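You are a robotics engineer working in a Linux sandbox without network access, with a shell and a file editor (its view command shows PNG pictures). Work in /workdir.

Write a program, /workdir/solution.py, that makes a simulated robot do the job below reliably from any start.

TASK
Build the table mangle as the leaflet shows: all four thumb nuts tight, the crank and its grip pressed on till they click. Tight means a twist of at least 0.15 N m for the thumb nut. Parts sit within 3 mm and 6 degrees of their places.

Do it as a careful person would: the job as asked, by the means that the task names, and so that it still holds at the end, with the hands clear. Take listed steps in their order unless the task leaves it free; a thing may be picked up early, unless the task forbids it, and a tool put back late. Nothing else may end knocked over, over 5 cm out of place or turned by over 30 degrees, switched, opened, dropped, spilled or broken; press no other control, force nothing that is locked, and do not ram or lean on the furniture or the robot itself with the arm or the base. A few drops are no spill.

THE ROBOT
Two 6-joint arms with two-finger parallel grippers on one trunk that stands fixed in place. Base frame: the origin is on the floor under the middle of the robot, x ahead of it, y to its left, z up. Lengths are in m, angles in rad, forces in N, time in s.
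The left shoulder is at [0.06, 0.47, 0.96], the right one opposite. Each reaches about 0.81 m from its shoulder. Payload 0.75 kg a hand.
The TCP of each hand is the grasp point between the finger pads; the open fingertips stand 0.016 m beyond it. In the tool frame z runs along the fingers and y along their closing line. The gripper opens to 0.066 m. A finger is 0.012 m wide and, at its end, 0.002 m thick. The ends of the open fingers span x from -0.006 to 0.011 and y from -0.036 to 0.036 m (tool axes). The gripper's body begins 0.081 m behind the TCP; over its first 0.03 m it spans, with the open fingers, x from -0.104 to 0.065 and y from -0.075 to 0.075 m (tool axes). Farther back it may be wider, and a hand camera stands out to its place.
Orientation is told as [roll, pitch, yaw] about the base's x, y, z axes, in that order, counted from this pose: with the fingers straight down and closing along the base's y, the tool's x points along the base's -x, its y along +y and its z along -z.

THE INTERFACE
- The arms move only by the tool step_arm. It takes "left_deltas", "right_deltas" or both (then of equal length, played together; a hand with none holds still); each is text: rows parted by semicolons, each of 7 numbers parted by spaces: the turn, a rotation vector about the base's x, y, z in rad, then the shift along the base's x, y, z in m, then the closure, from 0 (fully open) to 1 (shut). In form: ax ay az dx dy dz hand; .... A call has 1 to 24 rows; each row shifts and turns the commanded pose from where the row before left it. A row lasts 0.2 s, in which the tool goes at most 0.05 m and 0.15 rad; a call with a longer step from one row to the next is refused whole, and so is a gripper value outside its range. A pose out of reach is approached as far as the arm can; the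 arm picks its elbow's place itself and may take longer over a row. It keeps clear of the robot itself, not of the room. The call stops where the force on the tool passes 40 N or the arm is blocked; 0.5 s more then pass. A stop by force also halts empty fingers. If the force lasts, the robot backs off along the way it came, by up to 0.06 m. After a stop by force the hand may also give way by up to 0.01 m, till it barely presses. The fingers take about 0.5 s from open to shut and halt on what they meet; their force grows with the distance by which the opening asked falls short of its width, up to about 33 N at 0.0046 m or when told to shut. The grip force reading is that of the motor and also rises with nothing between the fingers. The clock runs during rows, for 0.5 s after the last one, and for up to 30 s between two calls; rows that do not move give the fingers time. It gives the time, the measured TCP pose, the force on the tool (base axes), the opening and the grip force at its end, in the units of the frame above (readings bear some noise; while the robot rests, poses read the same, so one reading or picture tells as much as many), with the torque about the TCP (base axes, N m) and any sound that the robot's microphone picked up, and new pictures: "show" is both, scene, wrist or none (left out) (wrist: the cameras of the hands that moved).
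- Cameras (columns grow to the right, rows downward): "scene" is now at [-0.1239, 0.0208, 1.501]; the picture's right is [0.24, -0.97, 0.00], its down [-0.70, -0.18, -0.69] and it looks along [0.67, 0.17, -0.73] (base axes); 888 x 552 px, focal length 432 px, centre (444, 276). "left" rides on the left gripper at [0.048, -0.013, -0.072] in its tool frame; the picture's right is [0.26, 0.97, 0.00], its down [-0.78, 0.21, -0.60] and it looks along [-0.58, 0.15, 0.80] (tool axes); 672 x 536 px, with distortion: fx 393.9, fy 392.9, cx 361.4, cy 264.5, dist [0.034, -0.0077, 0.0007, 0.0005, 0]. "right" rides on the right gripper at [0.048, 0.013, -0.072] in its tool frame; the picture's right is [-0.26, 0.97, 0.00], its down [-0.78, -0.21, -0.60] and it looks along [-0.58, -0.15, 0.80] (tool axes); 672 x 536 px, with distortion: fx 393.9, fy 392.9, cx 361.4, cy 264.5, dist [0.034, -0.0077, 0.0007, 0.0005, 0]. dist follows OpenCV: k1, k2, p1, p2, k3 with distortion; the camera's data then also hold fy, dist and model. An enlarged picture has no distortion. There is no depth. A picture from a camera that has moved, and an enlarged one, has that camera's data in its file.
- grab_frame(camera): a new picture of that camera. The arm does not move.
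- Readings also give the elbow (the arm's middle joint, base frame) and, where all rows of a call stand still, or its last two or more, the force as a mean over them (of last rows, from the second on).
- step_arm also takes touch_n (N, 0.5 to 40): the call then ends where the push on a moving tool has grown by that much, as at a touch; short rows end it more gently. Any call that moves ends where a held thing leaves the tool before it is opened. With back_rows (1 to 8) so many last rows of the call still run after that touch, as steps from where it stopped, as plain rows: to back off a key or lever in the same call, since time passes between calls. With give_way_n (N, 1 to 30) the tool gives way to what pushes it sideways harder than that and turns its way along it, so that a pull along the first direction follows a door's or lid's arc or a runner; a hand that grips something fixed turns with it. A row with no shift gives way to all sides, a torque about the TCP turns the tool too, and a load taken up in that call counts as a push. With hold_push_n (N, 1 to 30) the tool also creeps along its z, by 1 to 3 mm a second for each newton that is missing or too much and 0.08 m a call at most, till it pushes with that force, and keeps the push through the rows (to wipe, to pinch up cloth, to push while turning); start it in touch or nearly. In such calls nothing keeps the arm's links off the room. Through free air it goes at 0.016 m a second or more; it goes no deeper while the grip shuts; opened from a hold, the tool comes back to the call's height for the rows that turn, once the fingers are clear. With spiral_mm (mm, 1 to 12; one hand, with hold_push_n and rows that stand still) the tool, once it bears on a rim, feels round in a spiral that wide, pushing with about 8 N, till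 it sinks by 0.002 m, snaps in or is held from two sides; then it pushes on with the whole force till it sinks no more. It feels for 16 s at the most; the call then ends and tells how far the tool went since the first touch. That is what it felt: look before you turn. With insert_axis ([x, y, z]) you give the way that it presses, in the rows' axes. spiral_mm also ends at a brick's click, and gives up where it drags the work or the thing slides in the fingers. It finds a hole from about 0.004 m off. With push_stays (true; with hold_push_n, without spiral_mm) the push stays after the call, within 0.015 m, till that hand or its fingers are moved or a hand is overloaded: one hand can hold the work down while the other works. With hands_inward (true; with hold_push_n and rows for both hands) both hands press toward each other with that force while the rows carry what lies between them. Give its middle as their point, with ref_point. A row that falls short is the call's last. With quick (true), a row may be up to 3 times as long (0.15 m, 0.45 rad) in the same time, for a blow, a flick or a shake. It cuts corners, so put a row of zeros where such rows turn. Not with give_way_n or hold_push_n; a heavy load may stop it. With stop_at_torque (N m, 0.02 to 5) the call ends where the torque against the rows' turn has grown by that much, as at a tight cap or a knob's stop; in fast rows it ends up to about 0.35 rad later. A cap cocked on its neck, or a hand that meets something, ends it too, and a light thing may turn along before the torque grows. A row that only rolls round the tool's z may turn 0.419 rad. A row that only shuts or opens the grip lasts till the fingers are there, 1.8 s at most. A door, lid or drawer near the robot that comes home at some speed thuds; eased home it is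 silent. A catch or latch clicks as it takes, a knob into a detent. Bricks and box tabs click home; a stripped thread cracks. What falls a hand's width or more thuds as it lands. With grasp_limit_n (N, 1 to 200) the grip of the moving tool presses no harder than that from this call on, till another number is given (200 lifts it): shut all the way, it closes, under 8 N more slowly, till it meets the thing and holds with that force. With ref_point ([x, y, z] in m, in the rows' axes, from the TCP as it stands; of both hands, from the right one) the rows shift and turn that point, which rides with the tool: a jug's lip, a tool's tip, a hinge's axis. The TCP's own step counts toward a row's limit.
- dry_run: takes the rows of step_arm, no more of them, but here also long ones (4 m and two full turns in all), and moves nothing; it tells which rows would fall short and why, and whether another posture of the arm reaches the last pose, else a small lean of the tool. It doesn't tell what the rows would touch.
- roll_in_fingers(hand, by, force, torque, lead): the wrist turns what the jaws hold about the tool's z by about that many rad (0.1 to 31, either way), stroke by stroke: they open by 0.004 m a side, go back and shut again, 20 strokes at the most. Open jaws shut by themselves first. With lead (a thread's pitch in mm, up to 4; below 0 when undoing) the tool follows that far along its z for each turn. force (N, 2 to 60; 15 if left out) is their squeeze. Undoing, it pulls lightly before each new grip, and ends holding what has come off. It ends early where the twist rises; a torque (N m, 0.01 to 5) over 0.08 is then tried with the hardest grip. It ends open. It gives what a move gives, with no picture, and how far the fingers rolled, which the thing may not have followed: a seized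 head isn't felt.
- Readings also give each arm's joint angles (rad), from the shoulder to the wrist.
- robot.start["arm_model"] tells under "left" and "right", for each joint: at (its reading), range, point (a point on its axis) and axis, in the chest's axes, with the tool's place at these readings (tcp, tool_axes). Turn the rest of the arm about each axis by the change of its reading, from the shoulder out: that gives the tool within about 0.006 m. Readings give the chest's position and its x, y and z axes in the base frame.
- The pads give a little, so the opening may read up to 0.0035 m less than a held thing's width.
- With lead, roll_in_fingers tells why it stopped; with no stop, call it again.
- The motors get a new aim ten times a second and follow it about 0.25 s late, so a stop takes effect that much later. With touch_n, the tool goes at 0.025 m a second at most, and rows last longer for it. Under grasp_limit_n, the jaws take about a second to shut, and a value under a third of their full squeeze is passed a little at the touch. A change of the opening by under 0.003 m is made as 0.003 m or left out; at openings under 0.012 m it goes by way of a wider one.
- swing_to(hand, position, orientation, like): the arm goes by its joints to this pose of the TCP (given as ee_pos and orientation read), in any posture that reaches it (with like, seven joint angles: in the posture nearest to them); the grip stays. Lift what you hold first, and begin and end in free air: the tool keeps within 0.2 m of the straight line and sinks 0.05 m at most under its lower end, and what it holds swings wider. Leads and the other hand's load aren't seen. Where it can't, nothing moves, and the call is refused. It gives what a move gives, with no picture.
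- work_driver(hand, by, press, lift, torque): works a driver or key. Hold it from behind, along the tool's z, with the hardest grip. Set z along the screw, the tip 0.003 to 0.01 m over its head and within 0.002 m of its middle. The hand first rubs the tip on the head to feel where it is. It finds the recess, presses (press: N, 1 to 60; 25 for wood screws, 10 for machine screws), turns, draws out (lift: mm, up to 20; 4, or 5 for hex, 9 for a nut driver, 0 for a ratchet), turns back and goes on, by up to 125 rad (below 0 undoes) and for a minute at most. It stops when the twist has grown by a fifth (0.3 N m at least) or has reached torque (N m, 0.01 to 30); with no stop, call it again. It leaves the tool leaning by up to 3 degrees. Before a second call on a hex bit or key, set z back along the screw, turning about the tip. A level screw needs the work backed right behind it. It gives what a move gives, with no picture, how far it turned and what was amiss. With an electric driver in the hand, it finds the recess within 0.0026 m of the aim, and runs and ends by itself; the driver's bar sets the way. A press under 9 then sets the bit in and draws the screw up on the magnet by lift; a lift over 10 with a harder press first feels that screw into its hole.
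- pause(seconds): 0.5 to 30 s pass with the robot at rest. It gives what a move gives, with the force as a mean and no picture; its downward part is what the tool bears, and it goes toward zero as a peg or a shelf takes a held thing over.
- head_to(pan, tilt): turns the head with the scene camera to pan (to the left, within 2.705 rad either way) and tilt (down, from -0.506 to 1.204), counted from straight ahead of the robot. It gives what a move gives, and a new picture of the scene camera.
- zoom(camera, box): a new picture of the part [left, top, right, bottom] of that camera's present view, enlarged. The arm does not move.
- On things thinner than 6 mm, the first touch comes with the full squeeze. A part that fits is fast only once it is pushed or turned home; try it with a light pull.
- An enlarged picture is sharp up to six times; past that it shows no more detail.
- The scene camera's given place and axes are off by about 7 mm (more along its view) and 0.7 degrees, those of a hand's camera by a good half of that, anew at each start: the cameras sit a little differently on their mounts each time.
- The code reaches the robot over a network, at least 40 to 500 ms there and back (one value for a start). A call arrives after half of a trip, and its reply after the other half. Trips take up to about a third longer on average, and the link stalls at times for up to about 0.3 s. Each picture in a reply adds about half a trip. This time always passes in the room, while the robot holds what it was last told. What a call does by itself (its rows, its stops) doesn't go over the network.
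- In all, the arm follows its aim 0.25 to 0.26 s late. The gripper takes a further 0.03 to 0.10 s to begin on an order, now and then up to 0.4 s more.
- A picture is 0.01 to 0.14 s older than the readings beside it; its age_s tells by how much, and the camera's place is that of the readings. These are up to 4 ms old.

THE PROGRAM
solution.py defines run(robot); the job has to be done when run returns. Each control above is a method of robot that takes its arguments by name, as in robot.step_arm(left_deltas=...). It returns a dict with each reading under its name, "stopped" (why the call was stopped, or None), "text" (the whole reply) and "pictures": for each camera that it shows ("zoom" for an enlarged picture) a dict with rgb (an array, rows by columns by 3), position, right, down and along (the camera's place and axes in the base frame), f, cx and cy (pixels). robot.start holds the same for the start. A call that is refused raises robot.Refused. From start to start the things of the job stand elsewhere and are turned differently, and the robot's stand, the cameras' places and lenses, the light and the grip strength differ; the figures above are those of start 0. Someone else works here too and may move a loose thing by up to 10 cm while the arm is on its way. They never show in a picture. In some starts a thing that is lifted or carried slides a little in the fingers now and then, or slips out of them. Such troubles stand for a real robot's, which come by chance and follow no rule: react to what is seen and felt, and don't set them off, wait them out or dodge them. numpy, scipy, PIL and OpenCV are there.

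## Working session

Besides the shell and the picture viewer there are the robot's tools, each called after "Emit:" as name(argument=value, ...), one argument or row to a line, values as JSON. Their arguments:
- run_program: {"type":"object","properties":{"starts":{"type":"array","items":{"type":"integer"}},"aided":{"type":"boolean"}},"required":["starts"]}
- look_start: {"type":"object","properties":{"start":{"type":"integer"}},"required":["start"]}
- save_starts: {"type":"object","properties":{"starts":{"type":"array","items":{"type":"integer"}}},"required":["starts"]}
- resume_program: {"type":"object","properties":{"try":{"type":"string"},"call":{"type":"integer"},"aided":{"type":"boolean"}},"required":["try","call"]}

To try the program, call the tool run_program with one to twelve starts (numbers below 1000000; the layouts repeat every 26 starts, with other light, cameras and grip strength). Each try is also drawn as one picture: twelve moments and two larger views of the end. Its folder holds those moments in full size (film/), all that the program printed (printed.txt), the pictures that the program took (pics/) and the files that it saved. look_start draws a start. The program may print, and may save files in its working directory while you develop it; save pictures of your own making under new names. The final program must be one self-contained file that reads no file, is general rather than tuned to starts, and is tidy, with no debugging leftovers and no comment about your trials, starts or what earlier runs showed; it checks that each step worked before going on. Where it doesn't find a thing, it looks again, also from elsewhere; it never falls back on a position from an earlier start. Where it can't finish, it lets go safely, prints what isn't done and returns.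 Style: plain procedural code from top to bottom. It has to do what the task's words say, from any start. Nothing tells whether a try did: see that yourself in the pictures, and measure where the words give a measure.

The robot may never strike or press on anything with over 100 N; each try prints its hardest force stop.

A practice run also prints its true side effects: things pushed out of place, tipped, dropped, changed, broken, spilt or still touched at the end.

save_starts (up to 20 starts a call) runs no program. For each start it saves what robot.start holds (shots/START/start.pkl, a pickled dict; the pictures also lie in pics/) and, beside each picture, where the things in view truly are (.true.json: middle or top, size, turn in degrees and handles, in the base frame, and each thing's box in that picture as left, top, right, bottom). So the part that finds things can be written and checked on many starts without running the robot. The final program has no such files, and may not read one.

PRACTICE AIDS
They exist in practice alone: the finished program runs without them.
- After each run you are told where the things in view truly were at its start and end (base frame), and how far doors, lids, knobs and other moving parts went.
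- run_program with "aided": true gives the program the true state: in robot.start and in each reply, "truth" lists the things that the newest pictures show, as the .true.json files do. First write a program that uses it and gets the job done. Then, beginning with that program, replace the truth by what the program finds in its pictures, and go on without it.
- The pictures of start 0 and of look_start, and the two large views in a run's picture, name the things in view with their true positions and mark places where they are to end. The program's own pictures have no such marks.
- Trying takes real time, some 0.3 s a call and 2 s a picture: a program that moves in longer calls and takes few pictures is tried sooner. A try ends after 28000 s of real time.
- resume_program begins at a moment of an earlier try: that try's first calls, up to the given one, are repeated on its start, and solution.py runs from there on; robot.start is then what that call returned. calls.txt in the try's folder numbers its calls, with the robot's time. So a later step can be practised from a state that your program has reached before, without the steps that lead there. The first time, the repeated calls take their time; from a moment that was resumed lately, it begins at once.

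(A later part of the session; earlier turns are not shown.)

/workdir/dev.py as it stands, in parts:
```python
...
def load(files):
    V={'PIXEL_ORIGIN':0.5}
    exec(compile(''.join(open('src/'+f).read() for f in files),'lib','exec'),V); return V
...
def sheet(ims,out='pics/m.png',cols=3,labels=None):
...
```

```bash
cd /workdir; cut -c1-190 runs/012_start2/log.txt | grep -v found | head -150
```

```text
   2    9  move l 34 by [-151.1  580.6   68.9] miss [1.3 0.3 7.3] F [0.2, 2.0, 2.8] 
   3   13  move r 16 by [  -5.6 -324.4  -22.2] miss [-1.6 -0.7  3.9] F [1.5, -0.9, 0.2] 
   4   13  SURVEY
   7   13   find 15.3s missing []
   7   13   find 0.1s missing []
   7   13  SCOUT
   8   35   move r 19 by [ -49.7  386.3 -102.2] miss [ 1.1 -1.5 -8.7] F [-1.5, -3.0, -3.0] 
   9   35   mount True [-0.9 -0.1  6. ] [ 0.2  0.1 -0.2]
  10   35   look r 0.4s [-4.3  1.4  2.7] [ 0.9  0.  -5.3] 
  10   35  SCOUT
  11   40   move r 13 by [ 90.9 137.8 -16.4] miss [-1.1 -0.7 -2.7] F [-7.3, -15.6, -5.8] 
  12   40   look r 0.2s [ 1.  -0.5  0.2] [ 0.5  1.4 -0.2] 
  12   40  SCOUT
  14   46   move r 22 by [ 167.3 -215.     8.7] miss [-2.9  2.1 -4.4] F [-5.2, -3.7, -4.6] 
  15   46   look r 0.3s [ 2.3 -0.9  0.4] [ 0.2 -0.5  0. ] 
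  15   46  SCOUT
  16   52   move r 21 by [-204.  -308.2  121.8] miss [ 4.9  1.  13. ] F [2.6, -0.8, -1.5] 
  17   56   move l 12 by [  77.8 -242.2  -89.8] miss [ 0.4 -2.7 -1.4] F [2.3, -1.6, 1.5] 
  18   56   mount True [ 0.6 -2.6  4.4] [ 0.4 -0.1 -0.1]
  19   56   look l 0.4s [-1.7 -2.1 -0.8] [-0.  -1.6  1.4] 
  19   56  SCOUT
  20   60   move l 12 by [159.  160.1 -16.5] miss [ 1.9 -2.  -5.5] F [-1.5, -0.6, -3.6] 
  21   60   look l 0.6s [0.9 2.  0.7] [ 1.4 -0.8 -0.3] 
  21   60  SCOUT
  23   68   move l 25 by [  -3.1 -261.1  -12.8] miss [-2.6  2.9  1.8] F [-7.0, 1.9, -3.2] 
  24   68   look l 0.2s [-1.1 -2.   2. ] [-0.7  0.3 -0. ] 
  24   68  origin [457.2 198.5 751.3]
  24   68  === STEP 0 ('drip pan', 0) real 76 cpu 20
  24   68  plan drip pan [   9.4 -226.    -0.1] [ -1.2   0.2 179.4] 0.2s left cost 0.6 n1 w1 z@pick [ 0. -3. -9.] z@stop [-0. -3. -9.] goal
  24   68  PICK
  25   70   fingers 66.0 -> 66.0 0.2
  26   74   move l 14 by [  -5.8 -327.3 -132.6] miss [-2.9  4.7 -5.5] F [-10.6, 9.5, -0.2] 
  26   74   CONFIRM
  27   74    look l 0.3s [-1.6 -1.2  0.4] [-0.2  0.8  0.6]  | drip pan 0.68/94 [ 0.9 -0.1 -0. ] [0.  0.1 0.3]
  27   74   confirm = True
  28   76   fingers 15.4 -> 15.6 0.1
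  29   78   move l 5 by [  4.9 -15.  -20.9] miss [ 1.4 -0.2 -2.3] F [7.0, -7.2, -0.2] 
  30   78   look l 0.1s [-0.   0.2  0. ] [-0.1  0.   0. ]  | drip pan 0.70/85 [0. 0. 0.] [ 0.1  0.  -0. ]
  33   83   settle [-1.  -0.2  0.8  0.1  0.1 -0. ] -> 0.2 in 3
  34   84   move l 3 by [  0.1  -5.4 -14.9] miss [-1.1  0.6 -0. ] F [-12.6, 12.7, 0.9] 
  35   84   look l 0.1s [-0.1  0.1 -0.2] [-0.1 -0.   0.2]  | drip pan 0.70/85 [ 0. -0. -0.] [-0.  -0.  -0.1]
  38   89   settle [ 1.  -0.5  1.  -0.1 -0.  -0.1] -> 0.6 in 3
  39   90   fingers 0.0 -> 2.4 32.7
  40   93   move l 8 by [ 0.  0. 45.] miss [ -1.1   1.2 -12.1] F [0.7, -0.6, -5.3] 
  41   93   look l 0.2s [-0.  -0.3  0.4] [-0.   0.  -0.1] | held 0.70/37 [-0.1 -0.3  0.2] [ 0.1 -0.2 -0.4]
  41   93  pick = True
  41   93  plan drip pan [   9.4 -224.8   32.7] [  -0.4    1.1 -179.9] 0.0s left cost 0.2 n1 w1 z@pick [-0. -3. -9.] z@stop [-0. -4. -9.] goal
  41   93  FIT_PART
  42   97   move l 13 by [ -9.4 225.5  28.8] miss [ 1.  -4.5 15. ] F [0.3, -0.8, -4.8] 
  43   97   look l 0.3s [-0.2  2.4 -1. ] [ 0.5 -0.1  0.5] | held 0.70/37 [-0.1 -0.1  0.1] [-0.2  0.1  0.1]
  43   97   LINE_UP
  44  100    move l 5 by [ -1.3   1.3 -26.8] miss [-1.2  1.5  2.5] F [-3.6, 2.4, -3.3] 
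  45  100    look l 0.2s [-0.2  0.1  0.1] [-0.  -0.1  0. ] | held 0.71/37 [-0. -0.  0.] [-0.1  0.   0. ]
  46  102    move l 2 by [  1.2  -1.4 -11.5] miss [-1.3  0.5 -2.3] F [0.7, -0.1, -2.0] 
  47  102    look l 0.2s [ 0.2 -0.1  0.1] [ 0.1 -0.1 -0.1] | held 0.73/38 [-0. -0.  0.] [-0. -0.  0.]
  48  104    settle [ 1.1 -0.   0.6 -0.3 -0.6  0.5] -> 0.6 in 1
  49  104    look l 0.2s [-0.   0.4  0.2] [ 0.1  0.  -0. ] | held 0.73/38 [-0. -0.  0.] [-0. -0.  0.]
  49  104   line_up = True
  49  104   SLIDE_IN
  50  106    move l 4 by [ 0.  -0.7 -8.5] miss [0.6 0.4 2.5] F [-7.6, 2.9, -3.2] C
  52  107    look l 0.2s [-0.3  0.  -0. ] [ 0.  -0.1  0. ] | held 0.73/38 [-0. -0.  0.] [-0. -0.  0.]
  53  109    move l 4 by [ -0.   -0.7 -17.7] miss [ 2.2 -0.8  3.3] F [1.8, -1.8, -1.4] C
  55  110    look l 0.2s [-0.8 -0.4 -0.7] [ 0.1 -0.2 -0. ] | held 0.71/38 [ 0. -0. -0.] [ 0.1  0.1 -0. ]
  56  112    move l 2 by [-1.2  1.7 -5.8] miss [ 2.2 -0.8  3.9] F [-4.9, 1.6, -0.2] C
  58  113    look l 0.2s [-0.1  0.1 -0.1] [ 0.  -0.1 -0. ] | held 0.71/38 [ 0.   0.1 -0. ] [ 0.   0.1 -0. ]
  58  113   slide_in = True
  60  115   fingers 7.9 -> 8.7 0.0
  61  117   move l 3 by [-0.2  4.2 11.2] miss [ 2.9 -1.   2.8] F [-1.6, 1.1, -2.1] 
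  62  119   move l 3 by [-0.9 11.7 30.8] miss [ 0.6 -0.5  0.7] F [5.7, -2.0, -0.5] 
  63  119   look l 0.3s [ 0.6 -0.5  1.6] [ 0.1  0.  -0.4]  | drip pan 0.65/97 [ 1.1 -0.   0.9] [ 0.1 -0.  -0.6]
  63  119   seated True [ 3.9 -2.  18.4] [-0.4 -1.1 -1.2] seat [ 0.   0.  16.2] [0. 0. 0.]
  63  119   seated True [ 3.9 -2.  18.4] [-0.4 -1.1 -1.2] seat [ 0.   0.  16.2] [0. 0. 0.]
  63  119  fit_part = True
  63  119  === STEP 1 ('frame', -1) real 139 cpu 23
  63  119  plan frame [  5.  255.1   0.2] [ 0.  -0.   0.1] 0.0s left cost 0.0 n1 w16 z@pick [  0.   0. -10.] z@stop [ -0.   0. -10.] goal
  63  119  plan frame [  4.9 330.2   0.1] [ 0.1  0.1 -0. ] 0.0s left cost 0.0 n1 w16 z@pick [ -0.   0. -10.] z@stop [ -0.   0. -10.] goal
  63  119  PICK
  64  122   fingers 66.0 -> 65.7 0.1
  65  127   move l 20 by [ 72.6 232.8  91.4] miss [ 2.6 -0.9 -1.2] F [12.8, -0.1, 1.9] 
  65  127   CONFIRM
  66  127    look l 0.4s [ 2.2 -0.3  0. ] [-0.  -0.3 -0.1]  | frame 0.68/270 [ 0.2 -0.1  0. ] [ 0. -0. -0.]
  66  127   confirm = True
  67  129   fingers 30.0 -> 29.7 0.0
  68  131   move l 5 by [ -4.6   1.6 -27.5] miss [-2.  -0.2 -0.8] F [2.5, -0.5, -0.6] 
  69  131   look l 0.2s [ 0.1 -0.1  0.3] [-0.  -0.  -0.1]  | frame 0.72/396 [-0. -0. -0.] [ 0. -0.  0.]
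  70  133   settle [ 2.3  0.   0.2  0.  -0.1  0.1] -> 0.7 in 1
  71  135   move l 3 by [ -0.4  -0.  -15.2] miss [-2.4 -0.7  1.3] F [-4.3, -0.2, -3.2] 
  72  135   look l 0.2s [ 0.2 -0.1  0.1] [ 0.1  0.1 -0.1]  | frame 0.74/432 [-0. -0.  0.] [ 0.  0. -0.]
  74  138   settle [ 2.1  0.7 -0.9  0.  -0.1  0. ] -> 0.6 in 2
  75  139   fingers 0.0 -> 15.6 32.9
  76  142   move l 8 by [ 0.1 -0.  45. ] miss [ 0.5 -0.3 -6.1] F [4.4, 0.2, -3.7] 
  77  142   look l 0.3s [-0.1  0.   0.1] [-0.  -0.1  0. ] | held 0.74/402 [-0.8 -0.1  0.1] [ 0.  -0.9 -0.2]
  77  142  pick = True
  77  142  plan frame [  6.  254.9  38.9] [ 0.2 -0.2  0. ] 0.0s left cost 0.0 n1 w16 z@pick [ -0.   0. -10.] z@stop [  0.  -0. -10.] goal
  77  142  FIT_PART
  79  151   move l 32 by [ -54.5 -348.5   22.9] miss [ 0.8  1.8 -5.8] F [8.9, -8.7, -0.8] 
  80  151   look l 0.3s [-3.1 -1.8 -0.7] [-1.   0.9  0.1] | held 0.72/402 [-0.1  0.   0. ] [-0.  -0.1 -0. ]
  80  151   LINE_UP
  81  153    move l 2 by [ 3.1  0.1 -6.5] miss [1.1 0.4 1.1] F [12.8, -11.8, -0.3] 
  82  153    look l 0.2s [-0.  -1.1  0.2] [-0.1  0.2 -0.3] | held 0.74/402 [ 0. -0. -0.] [0. 0. 0.]
  83  155    move l 2 by [ -1.5   0.1 -10.2] miss [-2.2  0.4 -0.5] F [8.7, -8.7, -2.8] 
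  84  155    look l 0.2s [ 0.  -0.1  0. ] [-0.1  0.   0.1] | held 0.74/402 [0. 0. 0.] [-0.  0.  0.]
  89  162    settle [ 2.7 -0.4 -0.  -0.1 -0.1 -0.1] -> 1.3 in 5
  90  162    look l 0.2s [ 0.1  0.2 -0.2] [ 0.  -0.1 -0. ] | held 0.73/402 [ 0. -0.  0.] [-0.  0. -0.]
  90  162   line_up = True
  90  162   SLIDE_IN
  91  165    move l 4 by [-0.   0.3 -9.3] miss [0.5 0.3 1.4] F [3.4, -4.2, -1.6] C
  93  166    look l 0.2s [-0.2 -0.   0.2] [0.1 0.  0. ] | held 0.73/381 [-0. -0. -0.] [ 0. -0.  0.]
  94  168    move l 3 by [-0.2  0.1 -5.7] miss [-0.5 -0.6 -1.5] F [-9.4, 8.7, -8.9] C
  96  169    look l 0.2s [ 0.1 -0.1  0.1] [-0.  -0.  -0.1] | held 0.68/377 [ 0.  -0.1  0.1] [ 0.1 -0.1 -0.1]
  97  171    move l 3 by [ -0.3   0.2 -11. ] miss [0.7 0.5 1.6] F [3.1, -3.7, -1.5] C
  99  172    look l 0.2s [-0.1 -0.1  0.4] [ 0. -0. -0.] | held 0.69/374 [-0.1 -0.1  0. ] [ 0.1 -0.1 -0. ]
  99  172   slide_in = True
 101  175   fingers 30.0 -> 29.7 0.0
 102  177   move l 3 by [-0.3  0.1 12. ] miss [ 1.9 -0.8  4.1] F [7.6, -6.5, 0.3] 
 103  178   move l 3 by [-1.2  0.4 33. ] miss [ 0.  -0.7  0.4] F [-0.4, 0.6, -2.5] 
 104  178   look l 0.3s [-0.1  0.  -0.3] [-0.1  0.2 -0. ]  | frame 0.67/290 [-0.  -0.1 -0.4] [0.  0.1 0.1]
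 104  178   seated True [ -0.2 -95.1  15.8] [0.  0.1 0.1] seat [  0.  -95.   16.2] [0. 0. 0.]
 104  178   seated True [ -0.2 -95.1  15.8] [0.  0.1 0.1] seat [  0.  -95.   16.2] [0. 0. 0.]
 104  178  fit_part = True
 104  178  === STEP 2 ('frame', 1) real 213 cpu 27
 104  178  plan frame [  5.  330.1   0.2] [-0.  0. -0.] 0.0s left cost 0.0 n1 w16 z@pick [ -0.  -0. -10.] z@stop [  0.   0. -10.] goal
 104  178  PICK
 105  181   fingers 66.0 -> 65.7 0.0
 107  190   move l 34 by [ 12.3 423.2 -19.4] miss [0.6 0.2 7.9] F [1.2, 1.3, -1.6] 
 107  190   CONFIRM
 108  190    look l 0.2s [1.5 1.9 0.2] [ 0.6 -0.5 -0.2]  | frame 0.67/377 [-0.2 -0.2  0. ] [ 0. -0.  0.]
 108  190   confirm = True
 109  191   fingers 30.0 -> 29.7 0.0
 110  194   move l 7 by [ -2.4  -2.9 -36.8] miss [-0.4 -0.8 -0.2] F [9.8, 1.7, 0.3] 
 111  194   look l 0.2s [0.  0.  0.1] [0.1 0.  0.1]  | frame 0.72/489 [-0. -0.  0.] [-0.  0. -0.]
 112  196   move l 3 by [  0.6   0.6 -15.9] miss [-0.9  0.  -1.4] F [7.4, 1.3, -0.3] 
 113  196   look l 0.2s [-0.  -0.1  0.1] [ 0. -0.  0.]  | frame 0.69/524 [-0.  0.  0.] [ 0. -0.  0.]
 114  197   fingers 0.0 -> 15.6 33.3
 115  200   move l 8 by [ 0.1  0.  45. ] miss [-2.  -0.6 -4.3] F [-0.4, -0.5, -5.7] 
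 116  200   look l 0.2s [0.1 0.3 0. ] [ 0.  -0.  -0.1] | held 0.68/488 [-1.3  0.1 -0.5] [-0.2 -1.6 -0. ]
 116  200  pick = True
 116  200  plan frame [  4.5 329.6  41.1] [-0.  -0.8 -0.1] 0.0s left cost 0.0 n1 w16 z@pick [ -0.  -0. -10.] z@stop [ -0.  -0. -10.] goal
 116  200  FIT_PART
 117  204   move l 12 by [  -2.4 -234.6   20.8] miss [0.6 1.4 1.2] F [0.3, -0.8, -2.5] 
 118  204   look l 0.2s [-0.8 -2.4 -0.6] [-0.8  0.  -0.1] | held 0.66/487 [-0.  0.  0.] [-0.  0.  0.]
 118  204   LINE_UP
 119  206    move l 3 by [ -0.2   1.1 -14.2] miss [ 1.7 -0.6 -1.1] F [9.4, -4.2, -0.5] 
 120  206    look l 0.2s [ 0.  -0.   0.2] [-0.  -0.1  0. ] | held 0.65/487 [-0.  0.  0.] [ 0. -0. -0.]
 121  208    move l 2 by [-1.7  0.4 -7.4] miss [-1.6  1.5 -0.7] F [-9.4, 3.8, -8.1] 
 122  208    look l 0.2s [-0.3  0.1 -0. ] [-0.  -0.  -0.1] | held 0.65/487 [ 0. -0. -0.] [0. 0. 0.]
 127  216    settle [ 2.7 -1.4  0.2  0.1 -0.2 -0.2] -> 0.8 in 5
 128  216    look l 0.2s [ 0.2 -0.2  0.4] [-0.  -0.1 -0. ] | held 0.65/487 [-0.  0.  0.] [-0.  0. -0.]
 128  216   line_up = True
 128  216   SLIDE_IN
```

```bash
cd /workdir; cat > mv.py <<'E'
from dev import *
M=pickle.load(open(glob.glob(f'runs/{sys.argv[1]}*')[0]+'/moves.pkl','rb')); a,b=int(sys.argv[2]),int(sys.argv[3])
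f=lambda v:' '.join('%4.0f'%x for x in v*1000)
for m in M:
    if a<=m['call']<=b: print(m['call'],m['side'][0],'%2d'%len(m['path']),'C' if m['contact'] else ' ','want',f(m['path'][-1]-m['q']),'| over',f((m['end']-m['path'][-1])),'| aim-q',f(m['aim']-m['q']),'| fr',f(m['fr']))
E
python mv.py 012 29 128; cat > ov.py <<'E'
from dev import *
d=glob.glob(f'runs/{sys.argv[1]}*')[0]; ims=[]; lab=[]; S=float(os.environ.get('S',1))
F=sorted(glob.glob(d+'/ov/*.jpg')); N=np.array([int(f[-8:-4]) for f in F])
for a in sys.argv[2:]:
    k=np.abs(N-int(a)).argmin(); im=Image.open(F[k]); im=im.point(lambda v:255*(v/255)**.8); ims.append(im.resize((int(im.width*S),int(im.height*S)),Image.LANCZOS)); lab.append(N[k])
sheet(ims,cols=min(len(ims),2 if S>.8 else 3 if S>.55 else 4),labels=lab)
E
S=.7 python ov.py 012 49 58 63 77 90 104
```

```text
29 l  5   want    8   78  -73   15  -25  -15 | over   -2    5   -1    4   -8   -2 | aim-q    0    0    0    5    0    0 | fr    2   18    6    4    7    2
31 l  1   want    0   -5    0    0    9    0 | over    0    5   -8   -7    7   -2 | aim-q    0    0    0    0    0    0 | fr    2   18    6    4    7    2
32 l  1   want    0    0    0    7    0    3 | over    2    0    0   -5   -2   -1 | aim-q    0    0    0    7    0    2 | fr    2   19    6    4    6    2
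33 l  1   want    0    0    0    5    0    0 | over    0    0    0   -2    2    4 | aim-q    0    0    0    0    0    0 | fr    2   19    6    4    6    2
34 l  3   want    8   43  -33   -7  -12    7 | over    1   -2    3   -1    3    3 | aim-q    0    0    0    0   -2   -4 | fr    2   19    6    4    6    2
36 l  1   want   -4    0    0   13   -4  -12 | over    0    0   -2    2  -10    3 | aim-q    0    0    0    0    0    0 | fr    2   19    6    4    6    2
37 l  1   want    0    0    0   -2   10   -6 | over   -1    0    0   -1    8   -4 | aim-q    0    0    0    0    0    0 | fr    3   19    6    4    6    3
38 l  1   want    0    0    0    2   -6    1 | over    0    0    0    1    2    2 | aim-q    0    0    0    0    0    0 | fr    3   19    6    3    5    3
40 l  8   want    0  -73  -15  -17   85   31 | over    0   23   -6    0   -1   -1 | aim-q    0    0   -2    0    3    0 | fr    3   19    6    3    5    2
42 l 13   want -359 -514  859  162 -224 -535 | over    1  -27  -11   13   26    6 | aim-q    0    0    0    0    0    0 | fr    3   20    6    3    5    2
44 l  5   want    3   54   17   15  -58  -34 | over   -3  -11   10    4   -1  -10 | aim-q    0    0    0    0    0    0 | fr    3   17    6    3    5    2
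46 l  2   want    2   32   -7    9  -18   -9 | over    0    5   -0   -1    4    1 | aim-q   -0    0    0    0    0    0 | fr    3   18    6    3    5    2
48 l  1   want    0   -4    0    0   -3    4 | over    0    2    0   -1    1    1 | aim-q    0    0    0    0    0    0 | fr    3   18    6    3    5    2
50 l  4 C want    1   18    6   17  -26  -20 | over   -1   -7    2   -2    0    1 | aim-q    0    0    0    1    0    0 | fr    3   18    6    3    5    2
53 l  4 C want    0   44   -0   26  -33  -28 | over    1   -8    0   -1   -7   -4 | aim-q    0    0    0   -2   -2    5 | fr    3   18    6    3    5    2
56 l  2 C want   -3   16   -6   -2    8    8 | over    0   -9    1   -0   -5  -11 | aim-q    0    1    0   -3    0    7 | fr    3   18    6    3    5    2
61 l  3   want   -9  -31    7  -14   24   10 | over   -0   -4   -5   -2   -3   -1 | aim-q    2    2    0   -4    2    9 | fr    3   18    6    3    5    2
62 l  3   want  -25  -83   11  -36   72   26 | over   -1    1   -3    4    3   -5 | aim-q    0    0    0    0    0    0 | fr    3   18    7    3    6    2
65 l 20   want -422  -68 -292 -482  485 -1624 | over   -7   33  -46   21   49  -15 | aim-q    0    0    0    1    0    3 | fr    3   18    7    3    6    2
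68 l  5   want    8   -3  101  -26 -133   19 | over    1   -4   10   -0   -4   -2 | aim-q    0    0   -2    0    0    0 | fr    3   19    7    3    6    2
70 l  1   want    0    0    0    0  -10    1 | over    0    0    0    0   -4    1 | aim-q    0    0    0    0    0    0 | fr    3   18    6    3    5    3
71 l  3   want    0   27   13   -1  -29    2 | over    1   -6    5    3    6   -0 | aim-q    0    0    0    0    0    0 | fr    3   18    6    3    5    3
73 l  1   want    0    2    0   -4  -10    2 | over    0    2    0    0   -4    1 | aim-q    0    0    0    0    0    0 | fr    3   18    6    3    5    3
74 l  1   want    0    0    0   -3    3    0 | over    0    0    0    0    4   -3 | aim-q    0    0    0    0    0    0 | fr    3   18    6    3    5    3
76 l  8   want    0  -58  -72    0  130   -1 | over    0   16   -3    2   -1   -1 | aim-q    0    0    0   -1    0    3 | fr    3   18    6    3    5    3
79 l 32   want  728  296 -568   27  246 -2418 | over  -16   74 -108   31  115  -15 | aim-q    0    0    0    0    0    0 | fr    3   19    5    3    5    2
81 l  2   want   19  -63  130  -62 -149   18 | over   -1   -5    5   -1   -8   -6 | aim-q    0    0    0    0    0    0 | fr    3   22    5    3    5    2
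83 l  2   want    1    5   25    2  -25    8 | over    2   -5   11    1   -3    4 | aim-q    0    0    0    0    0    0 | fr    3   21    5    3    4    3
85 l  1   want   -3    0    0    0   -6   -4 | over    0    0   -1   -3    3    1 | aim-q    0    0    0    0    0    0 | fr    3   21    5    3    4    3
86 l  1   want    0    0    0    3    0   -4 | over    0    0   -4   -1    3   -1 | aim-q    0    0    0    3    0    0 | fr    3   21    5    3    4    3
87 l  1   want    0    2    0    2    0    2 | over    0    3   -3    1    2    3 | aim-q    0    0    0    0    0    0 | fr    3   21    5    3    4    3
88 l  1   want    0    0    0   -2    0   -3 | over    0    0   -4   -5    2   -1 | aim-q    0    0    0    0    0    0 | fr    3   21    5    3    4    3
89 l  1   want    0    0    0    5    0    1 | over    0    0   -2    4    0   -1 | aim-q    0    0    0    0    0    0 | fr    3   21    5    2    4    3
91 l  4 C want    1    6   21   -5  -26    3 | over   -1   -4    2    1   -2   -1 | aim-q    0    0    2    0    0   -0 | fr    3   21    5    2    4    3
94 l  3 C want    0    8    5   -1   -6    2 | over    2   -1    7   -0  -10    2 | aim-q    0    0    0    0    0    0 | fr    3   21    5    2    4    3
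97 l  3 C want   -1    7   26    3  -33   -2 | over   -1   -6    4   -2   -5    2 | aim-q    0    0    0    0    0    0 | fr    3   21    5    2    4    3
102 l  3   want    0  -11  -22    0   33   -0 | over   -0   -8    1   -3   -9    0 | aim-q    0    0    0    0    0    0 | fr    3   21    5    2    4    3
103 l  3   want    1  -23  -71    0   94   -0 | over    1    4   -8   -0    6    0 | aim-q    0    0    0    3    0   -0 | fr    3   20    5    2    5    3
107 l 34   want -920 -408  717   -8 -288 2230 | over   12   15  -49  -25   71   21 | aim-q    0    2   -6    0    0    0 | fr    3   20    5    2    5    3
110 l  7   want  -12   26   96   38 -146  -24 | over    3    2   -3   -3    6    3 | aim-q    0    0    0    0   -4   -2 | fr    3   18    5    2    5    3
112 l  3   want   -4   23   26    5  -56   -6 | over   -1    2    2    2    0   -3 | aim-q    0    0    0    0    0    0 | fr    3   18    5    2    5    3
115 l  8   want    0  -66  -71    0  136   -1 | over   -0    8    5    2    2   -2 | aim-q    0    0   -1    2    1    0 | fr    3   18    5    2    5    3
117 l 12   want  572   77 -186   31  114  565 | over    8    2   -8  -26   11   18 | aim-q    0    0    0    0    0    0 | fr    3   18    5    2    5    3
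119 l  3   want   -7   14   29   11  -40  -13 | over   -2    5   -4    3   -5   -1 | aim-q    0    0    0    0    0    0 | fr    3   19    5    2    5    3
121 l  2   want    2    4   20   -2  -22    1 | over   -2   -4    9    0   -3   -1 | aim-q    0    0    0    0    0    0 | fr    3   19    6    2    4    3
123 l  1   want    0    0    0    0   -9   -2 | over    0    0   -1   -4    2   -2 | aim-q    0    0    0    0    0    0 | fr    3   19    6    2    4    3
124 l  1   want    3    2    0    0    0    6 | over   -0    1    0    4   -3   -2 | aim-q    0    0    0    0    0    0 | fr    3   19    6    2    4    3
125 l  1   want   -2    0    0    0    2    2 | over   -1    0   -2    0    1   -1 | aim-q    0    0    0    0    3    0 | fr    3   19    6    2    4    3
126 l  1   want    0    0    0    0    0   -5 | over    0    0    0    0   -1   -2 | aim-q    0    0    0    0    0    0 | fr    3   19    6    2    4    3
127 l  1   want    0    0    0    0    2    4 | over    0    0    0    0   -1    5 | aim-q    0    0    0    0    1    0 | fr    3   19    6    2    4    3
```

View /workdir/pics/m.png

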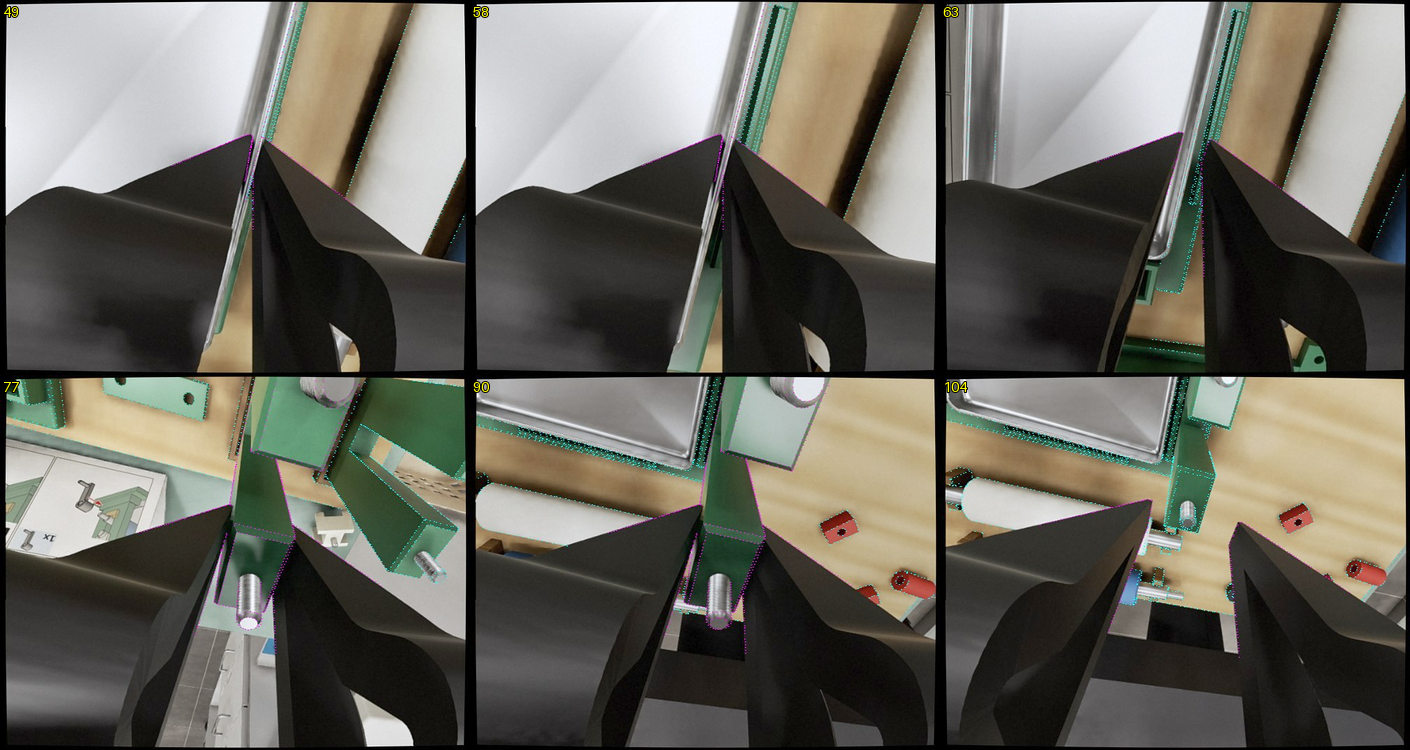

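```bash
cd /workdir; sed -n '1,4p;78,80p' runs/012_start2/calls.txt | cut -c1-300; cat > an8.py <<'E'
from dev import *
sys.path.insert(0,'src'); from kin0 import *
M=pickle.load(open('runs/012_start2/moves.pkl','rb'))
for m in M:
    if len(m['path'])>9 and m['side']=='left':
        p0,R0_=fk('left',m['q']); p1,R1=fk('left',m['path'][-1]); p2,R2=fk('left',m['end'])
        print(m['call'],'q0',m['q'],'q1',m['path'][-1],'dR',Rot.from_matrix(R1@R0_.T).as_rotvec(),'err',(1000*Rot.from_matrix(R2@R1.T).as_rotvec()).round(),(1000*(p2-p1)).round(),'fk-read',(1000*Rot.from_matrix(R2@m['read'][:3,:3].T).as_rotvec()).round())
E
python an8.py
```

```text
1 4.3 s step_arm
2 8.7 s step_arm
3 13.1 s step_arm
4 13.2 s grab_frame
78 146.7 s step_arm
79 150.9 s step_arm
80 151.0 s grab_frame
2 q0 [0.93 0.41 1.22 0.   1.53 0.93] q1 [-1.   -0.45  2.    0.    1.5   0.  ] dR [ 0.04 -0.1   1.  ] err [ -4. -18.  -5.] [1. 0. 7.] fk-read [ 1. -1. -2.]
17 q0 [-1.01 -0.45  1.98  0.02  1.52 -0.01] q1 [ 0.14 -0.21  2.11  0.05  1.58  0.13] dR [-0.21  0.41 -0.99] err [-16.  15.   9.] [ 0. -3. -1.] fk-read [1. 3. 0.]
20 q0 [ 0.14 -0.19  2.11  0.07  1.59  0.13] q1 [-0.27  0.25  1.58 -0.07  1.48 -1.49] dR [-0.3  -0.15 -1.19] err [-29.  20.   5.] [ 2. -2. -6.] fk-read [ 1.  1. -1.]
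23 q0 [-0.28  0.28  1.57 -0.05  1.5  -1.5 ] q1 [ 0.4   0.1   1.84 -0.06  1.07  1.61] dR [ 0.09 -0.15  2.41] err [23. 42.  5.] [-3.  3.  2.] fk-read [-1.  0. -0.]
26 q0 [ 0.4   0.12  1.81 -0.06  1.13  1.6 ] q1 [0.84 0.85 1.1  0.29 0.97 2.24] dR [-0.37  0.17  0.34] err [20.  1.  6.] [-3.  5. -6.] fk-read [-1. -0.  0.]
42 q0 [0.85 0.92 0.99 0.28 1.02 2.26] q1 [0.49 0.41 1.85 0.44 0.79 1.73] dR [-0.01 -0.    0.  ] err [-22.  -3.   4.] [ 1. -5. 15.] fk-read [-0. -2.  0.]
65 q0 [0.46 0.39 1.87 0.48 0.78 1.63] q1 [0.04 0.32 1.58 0.   1.26 0.01] dR [ 0.26 -0.27 -1.52] err [-19.  37.  -1.] [ 3. -1. -1.] fk-read [ 1. -1.  0.]
79 q0 [ 0.04  0.33  1.59 -0.01  1.26  0.01] q1 [ 0.77  0.63  1.02  0.02  1.51 -2.4 ] dR [ 0.11 -0.01  3.14] err [32. 81. -1.] [ 1.  2. -6.] fk-read [ 2. -0.  0.]
107 q0 [ 0.77  0.61  1.04 -0.01  1.48 -2.4 ] q1 [-0.15  0.2   1.76 -0.02  1.19 -0.17] dR [-0.01  0.03 -3.14] err [19. 40.  1.] [1. 0. 8.] fk-read [-1. -1. -2.]
117 q0 [-0.15  0.21  1.77 -0.    1.21 -0.18] q1 [0.42 0.29 1.58 0.03 1.32 0.39] dR [0.   0.01 0.  ] err [26. -5.  1.] [1. 1. 1.] fk-read [ 0.  3. -1.]
141 q0 [0.42 0.28 1.58 0.   1.33 0.39] q1 [-1.   -0.45  2.    0.    1.5   0.  ] dR [ 0.05 -0.13  1.02] err [  7. -15.  -3.] [ 1. -1.  7.] fk-read [ 2. -1. -0.]
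```

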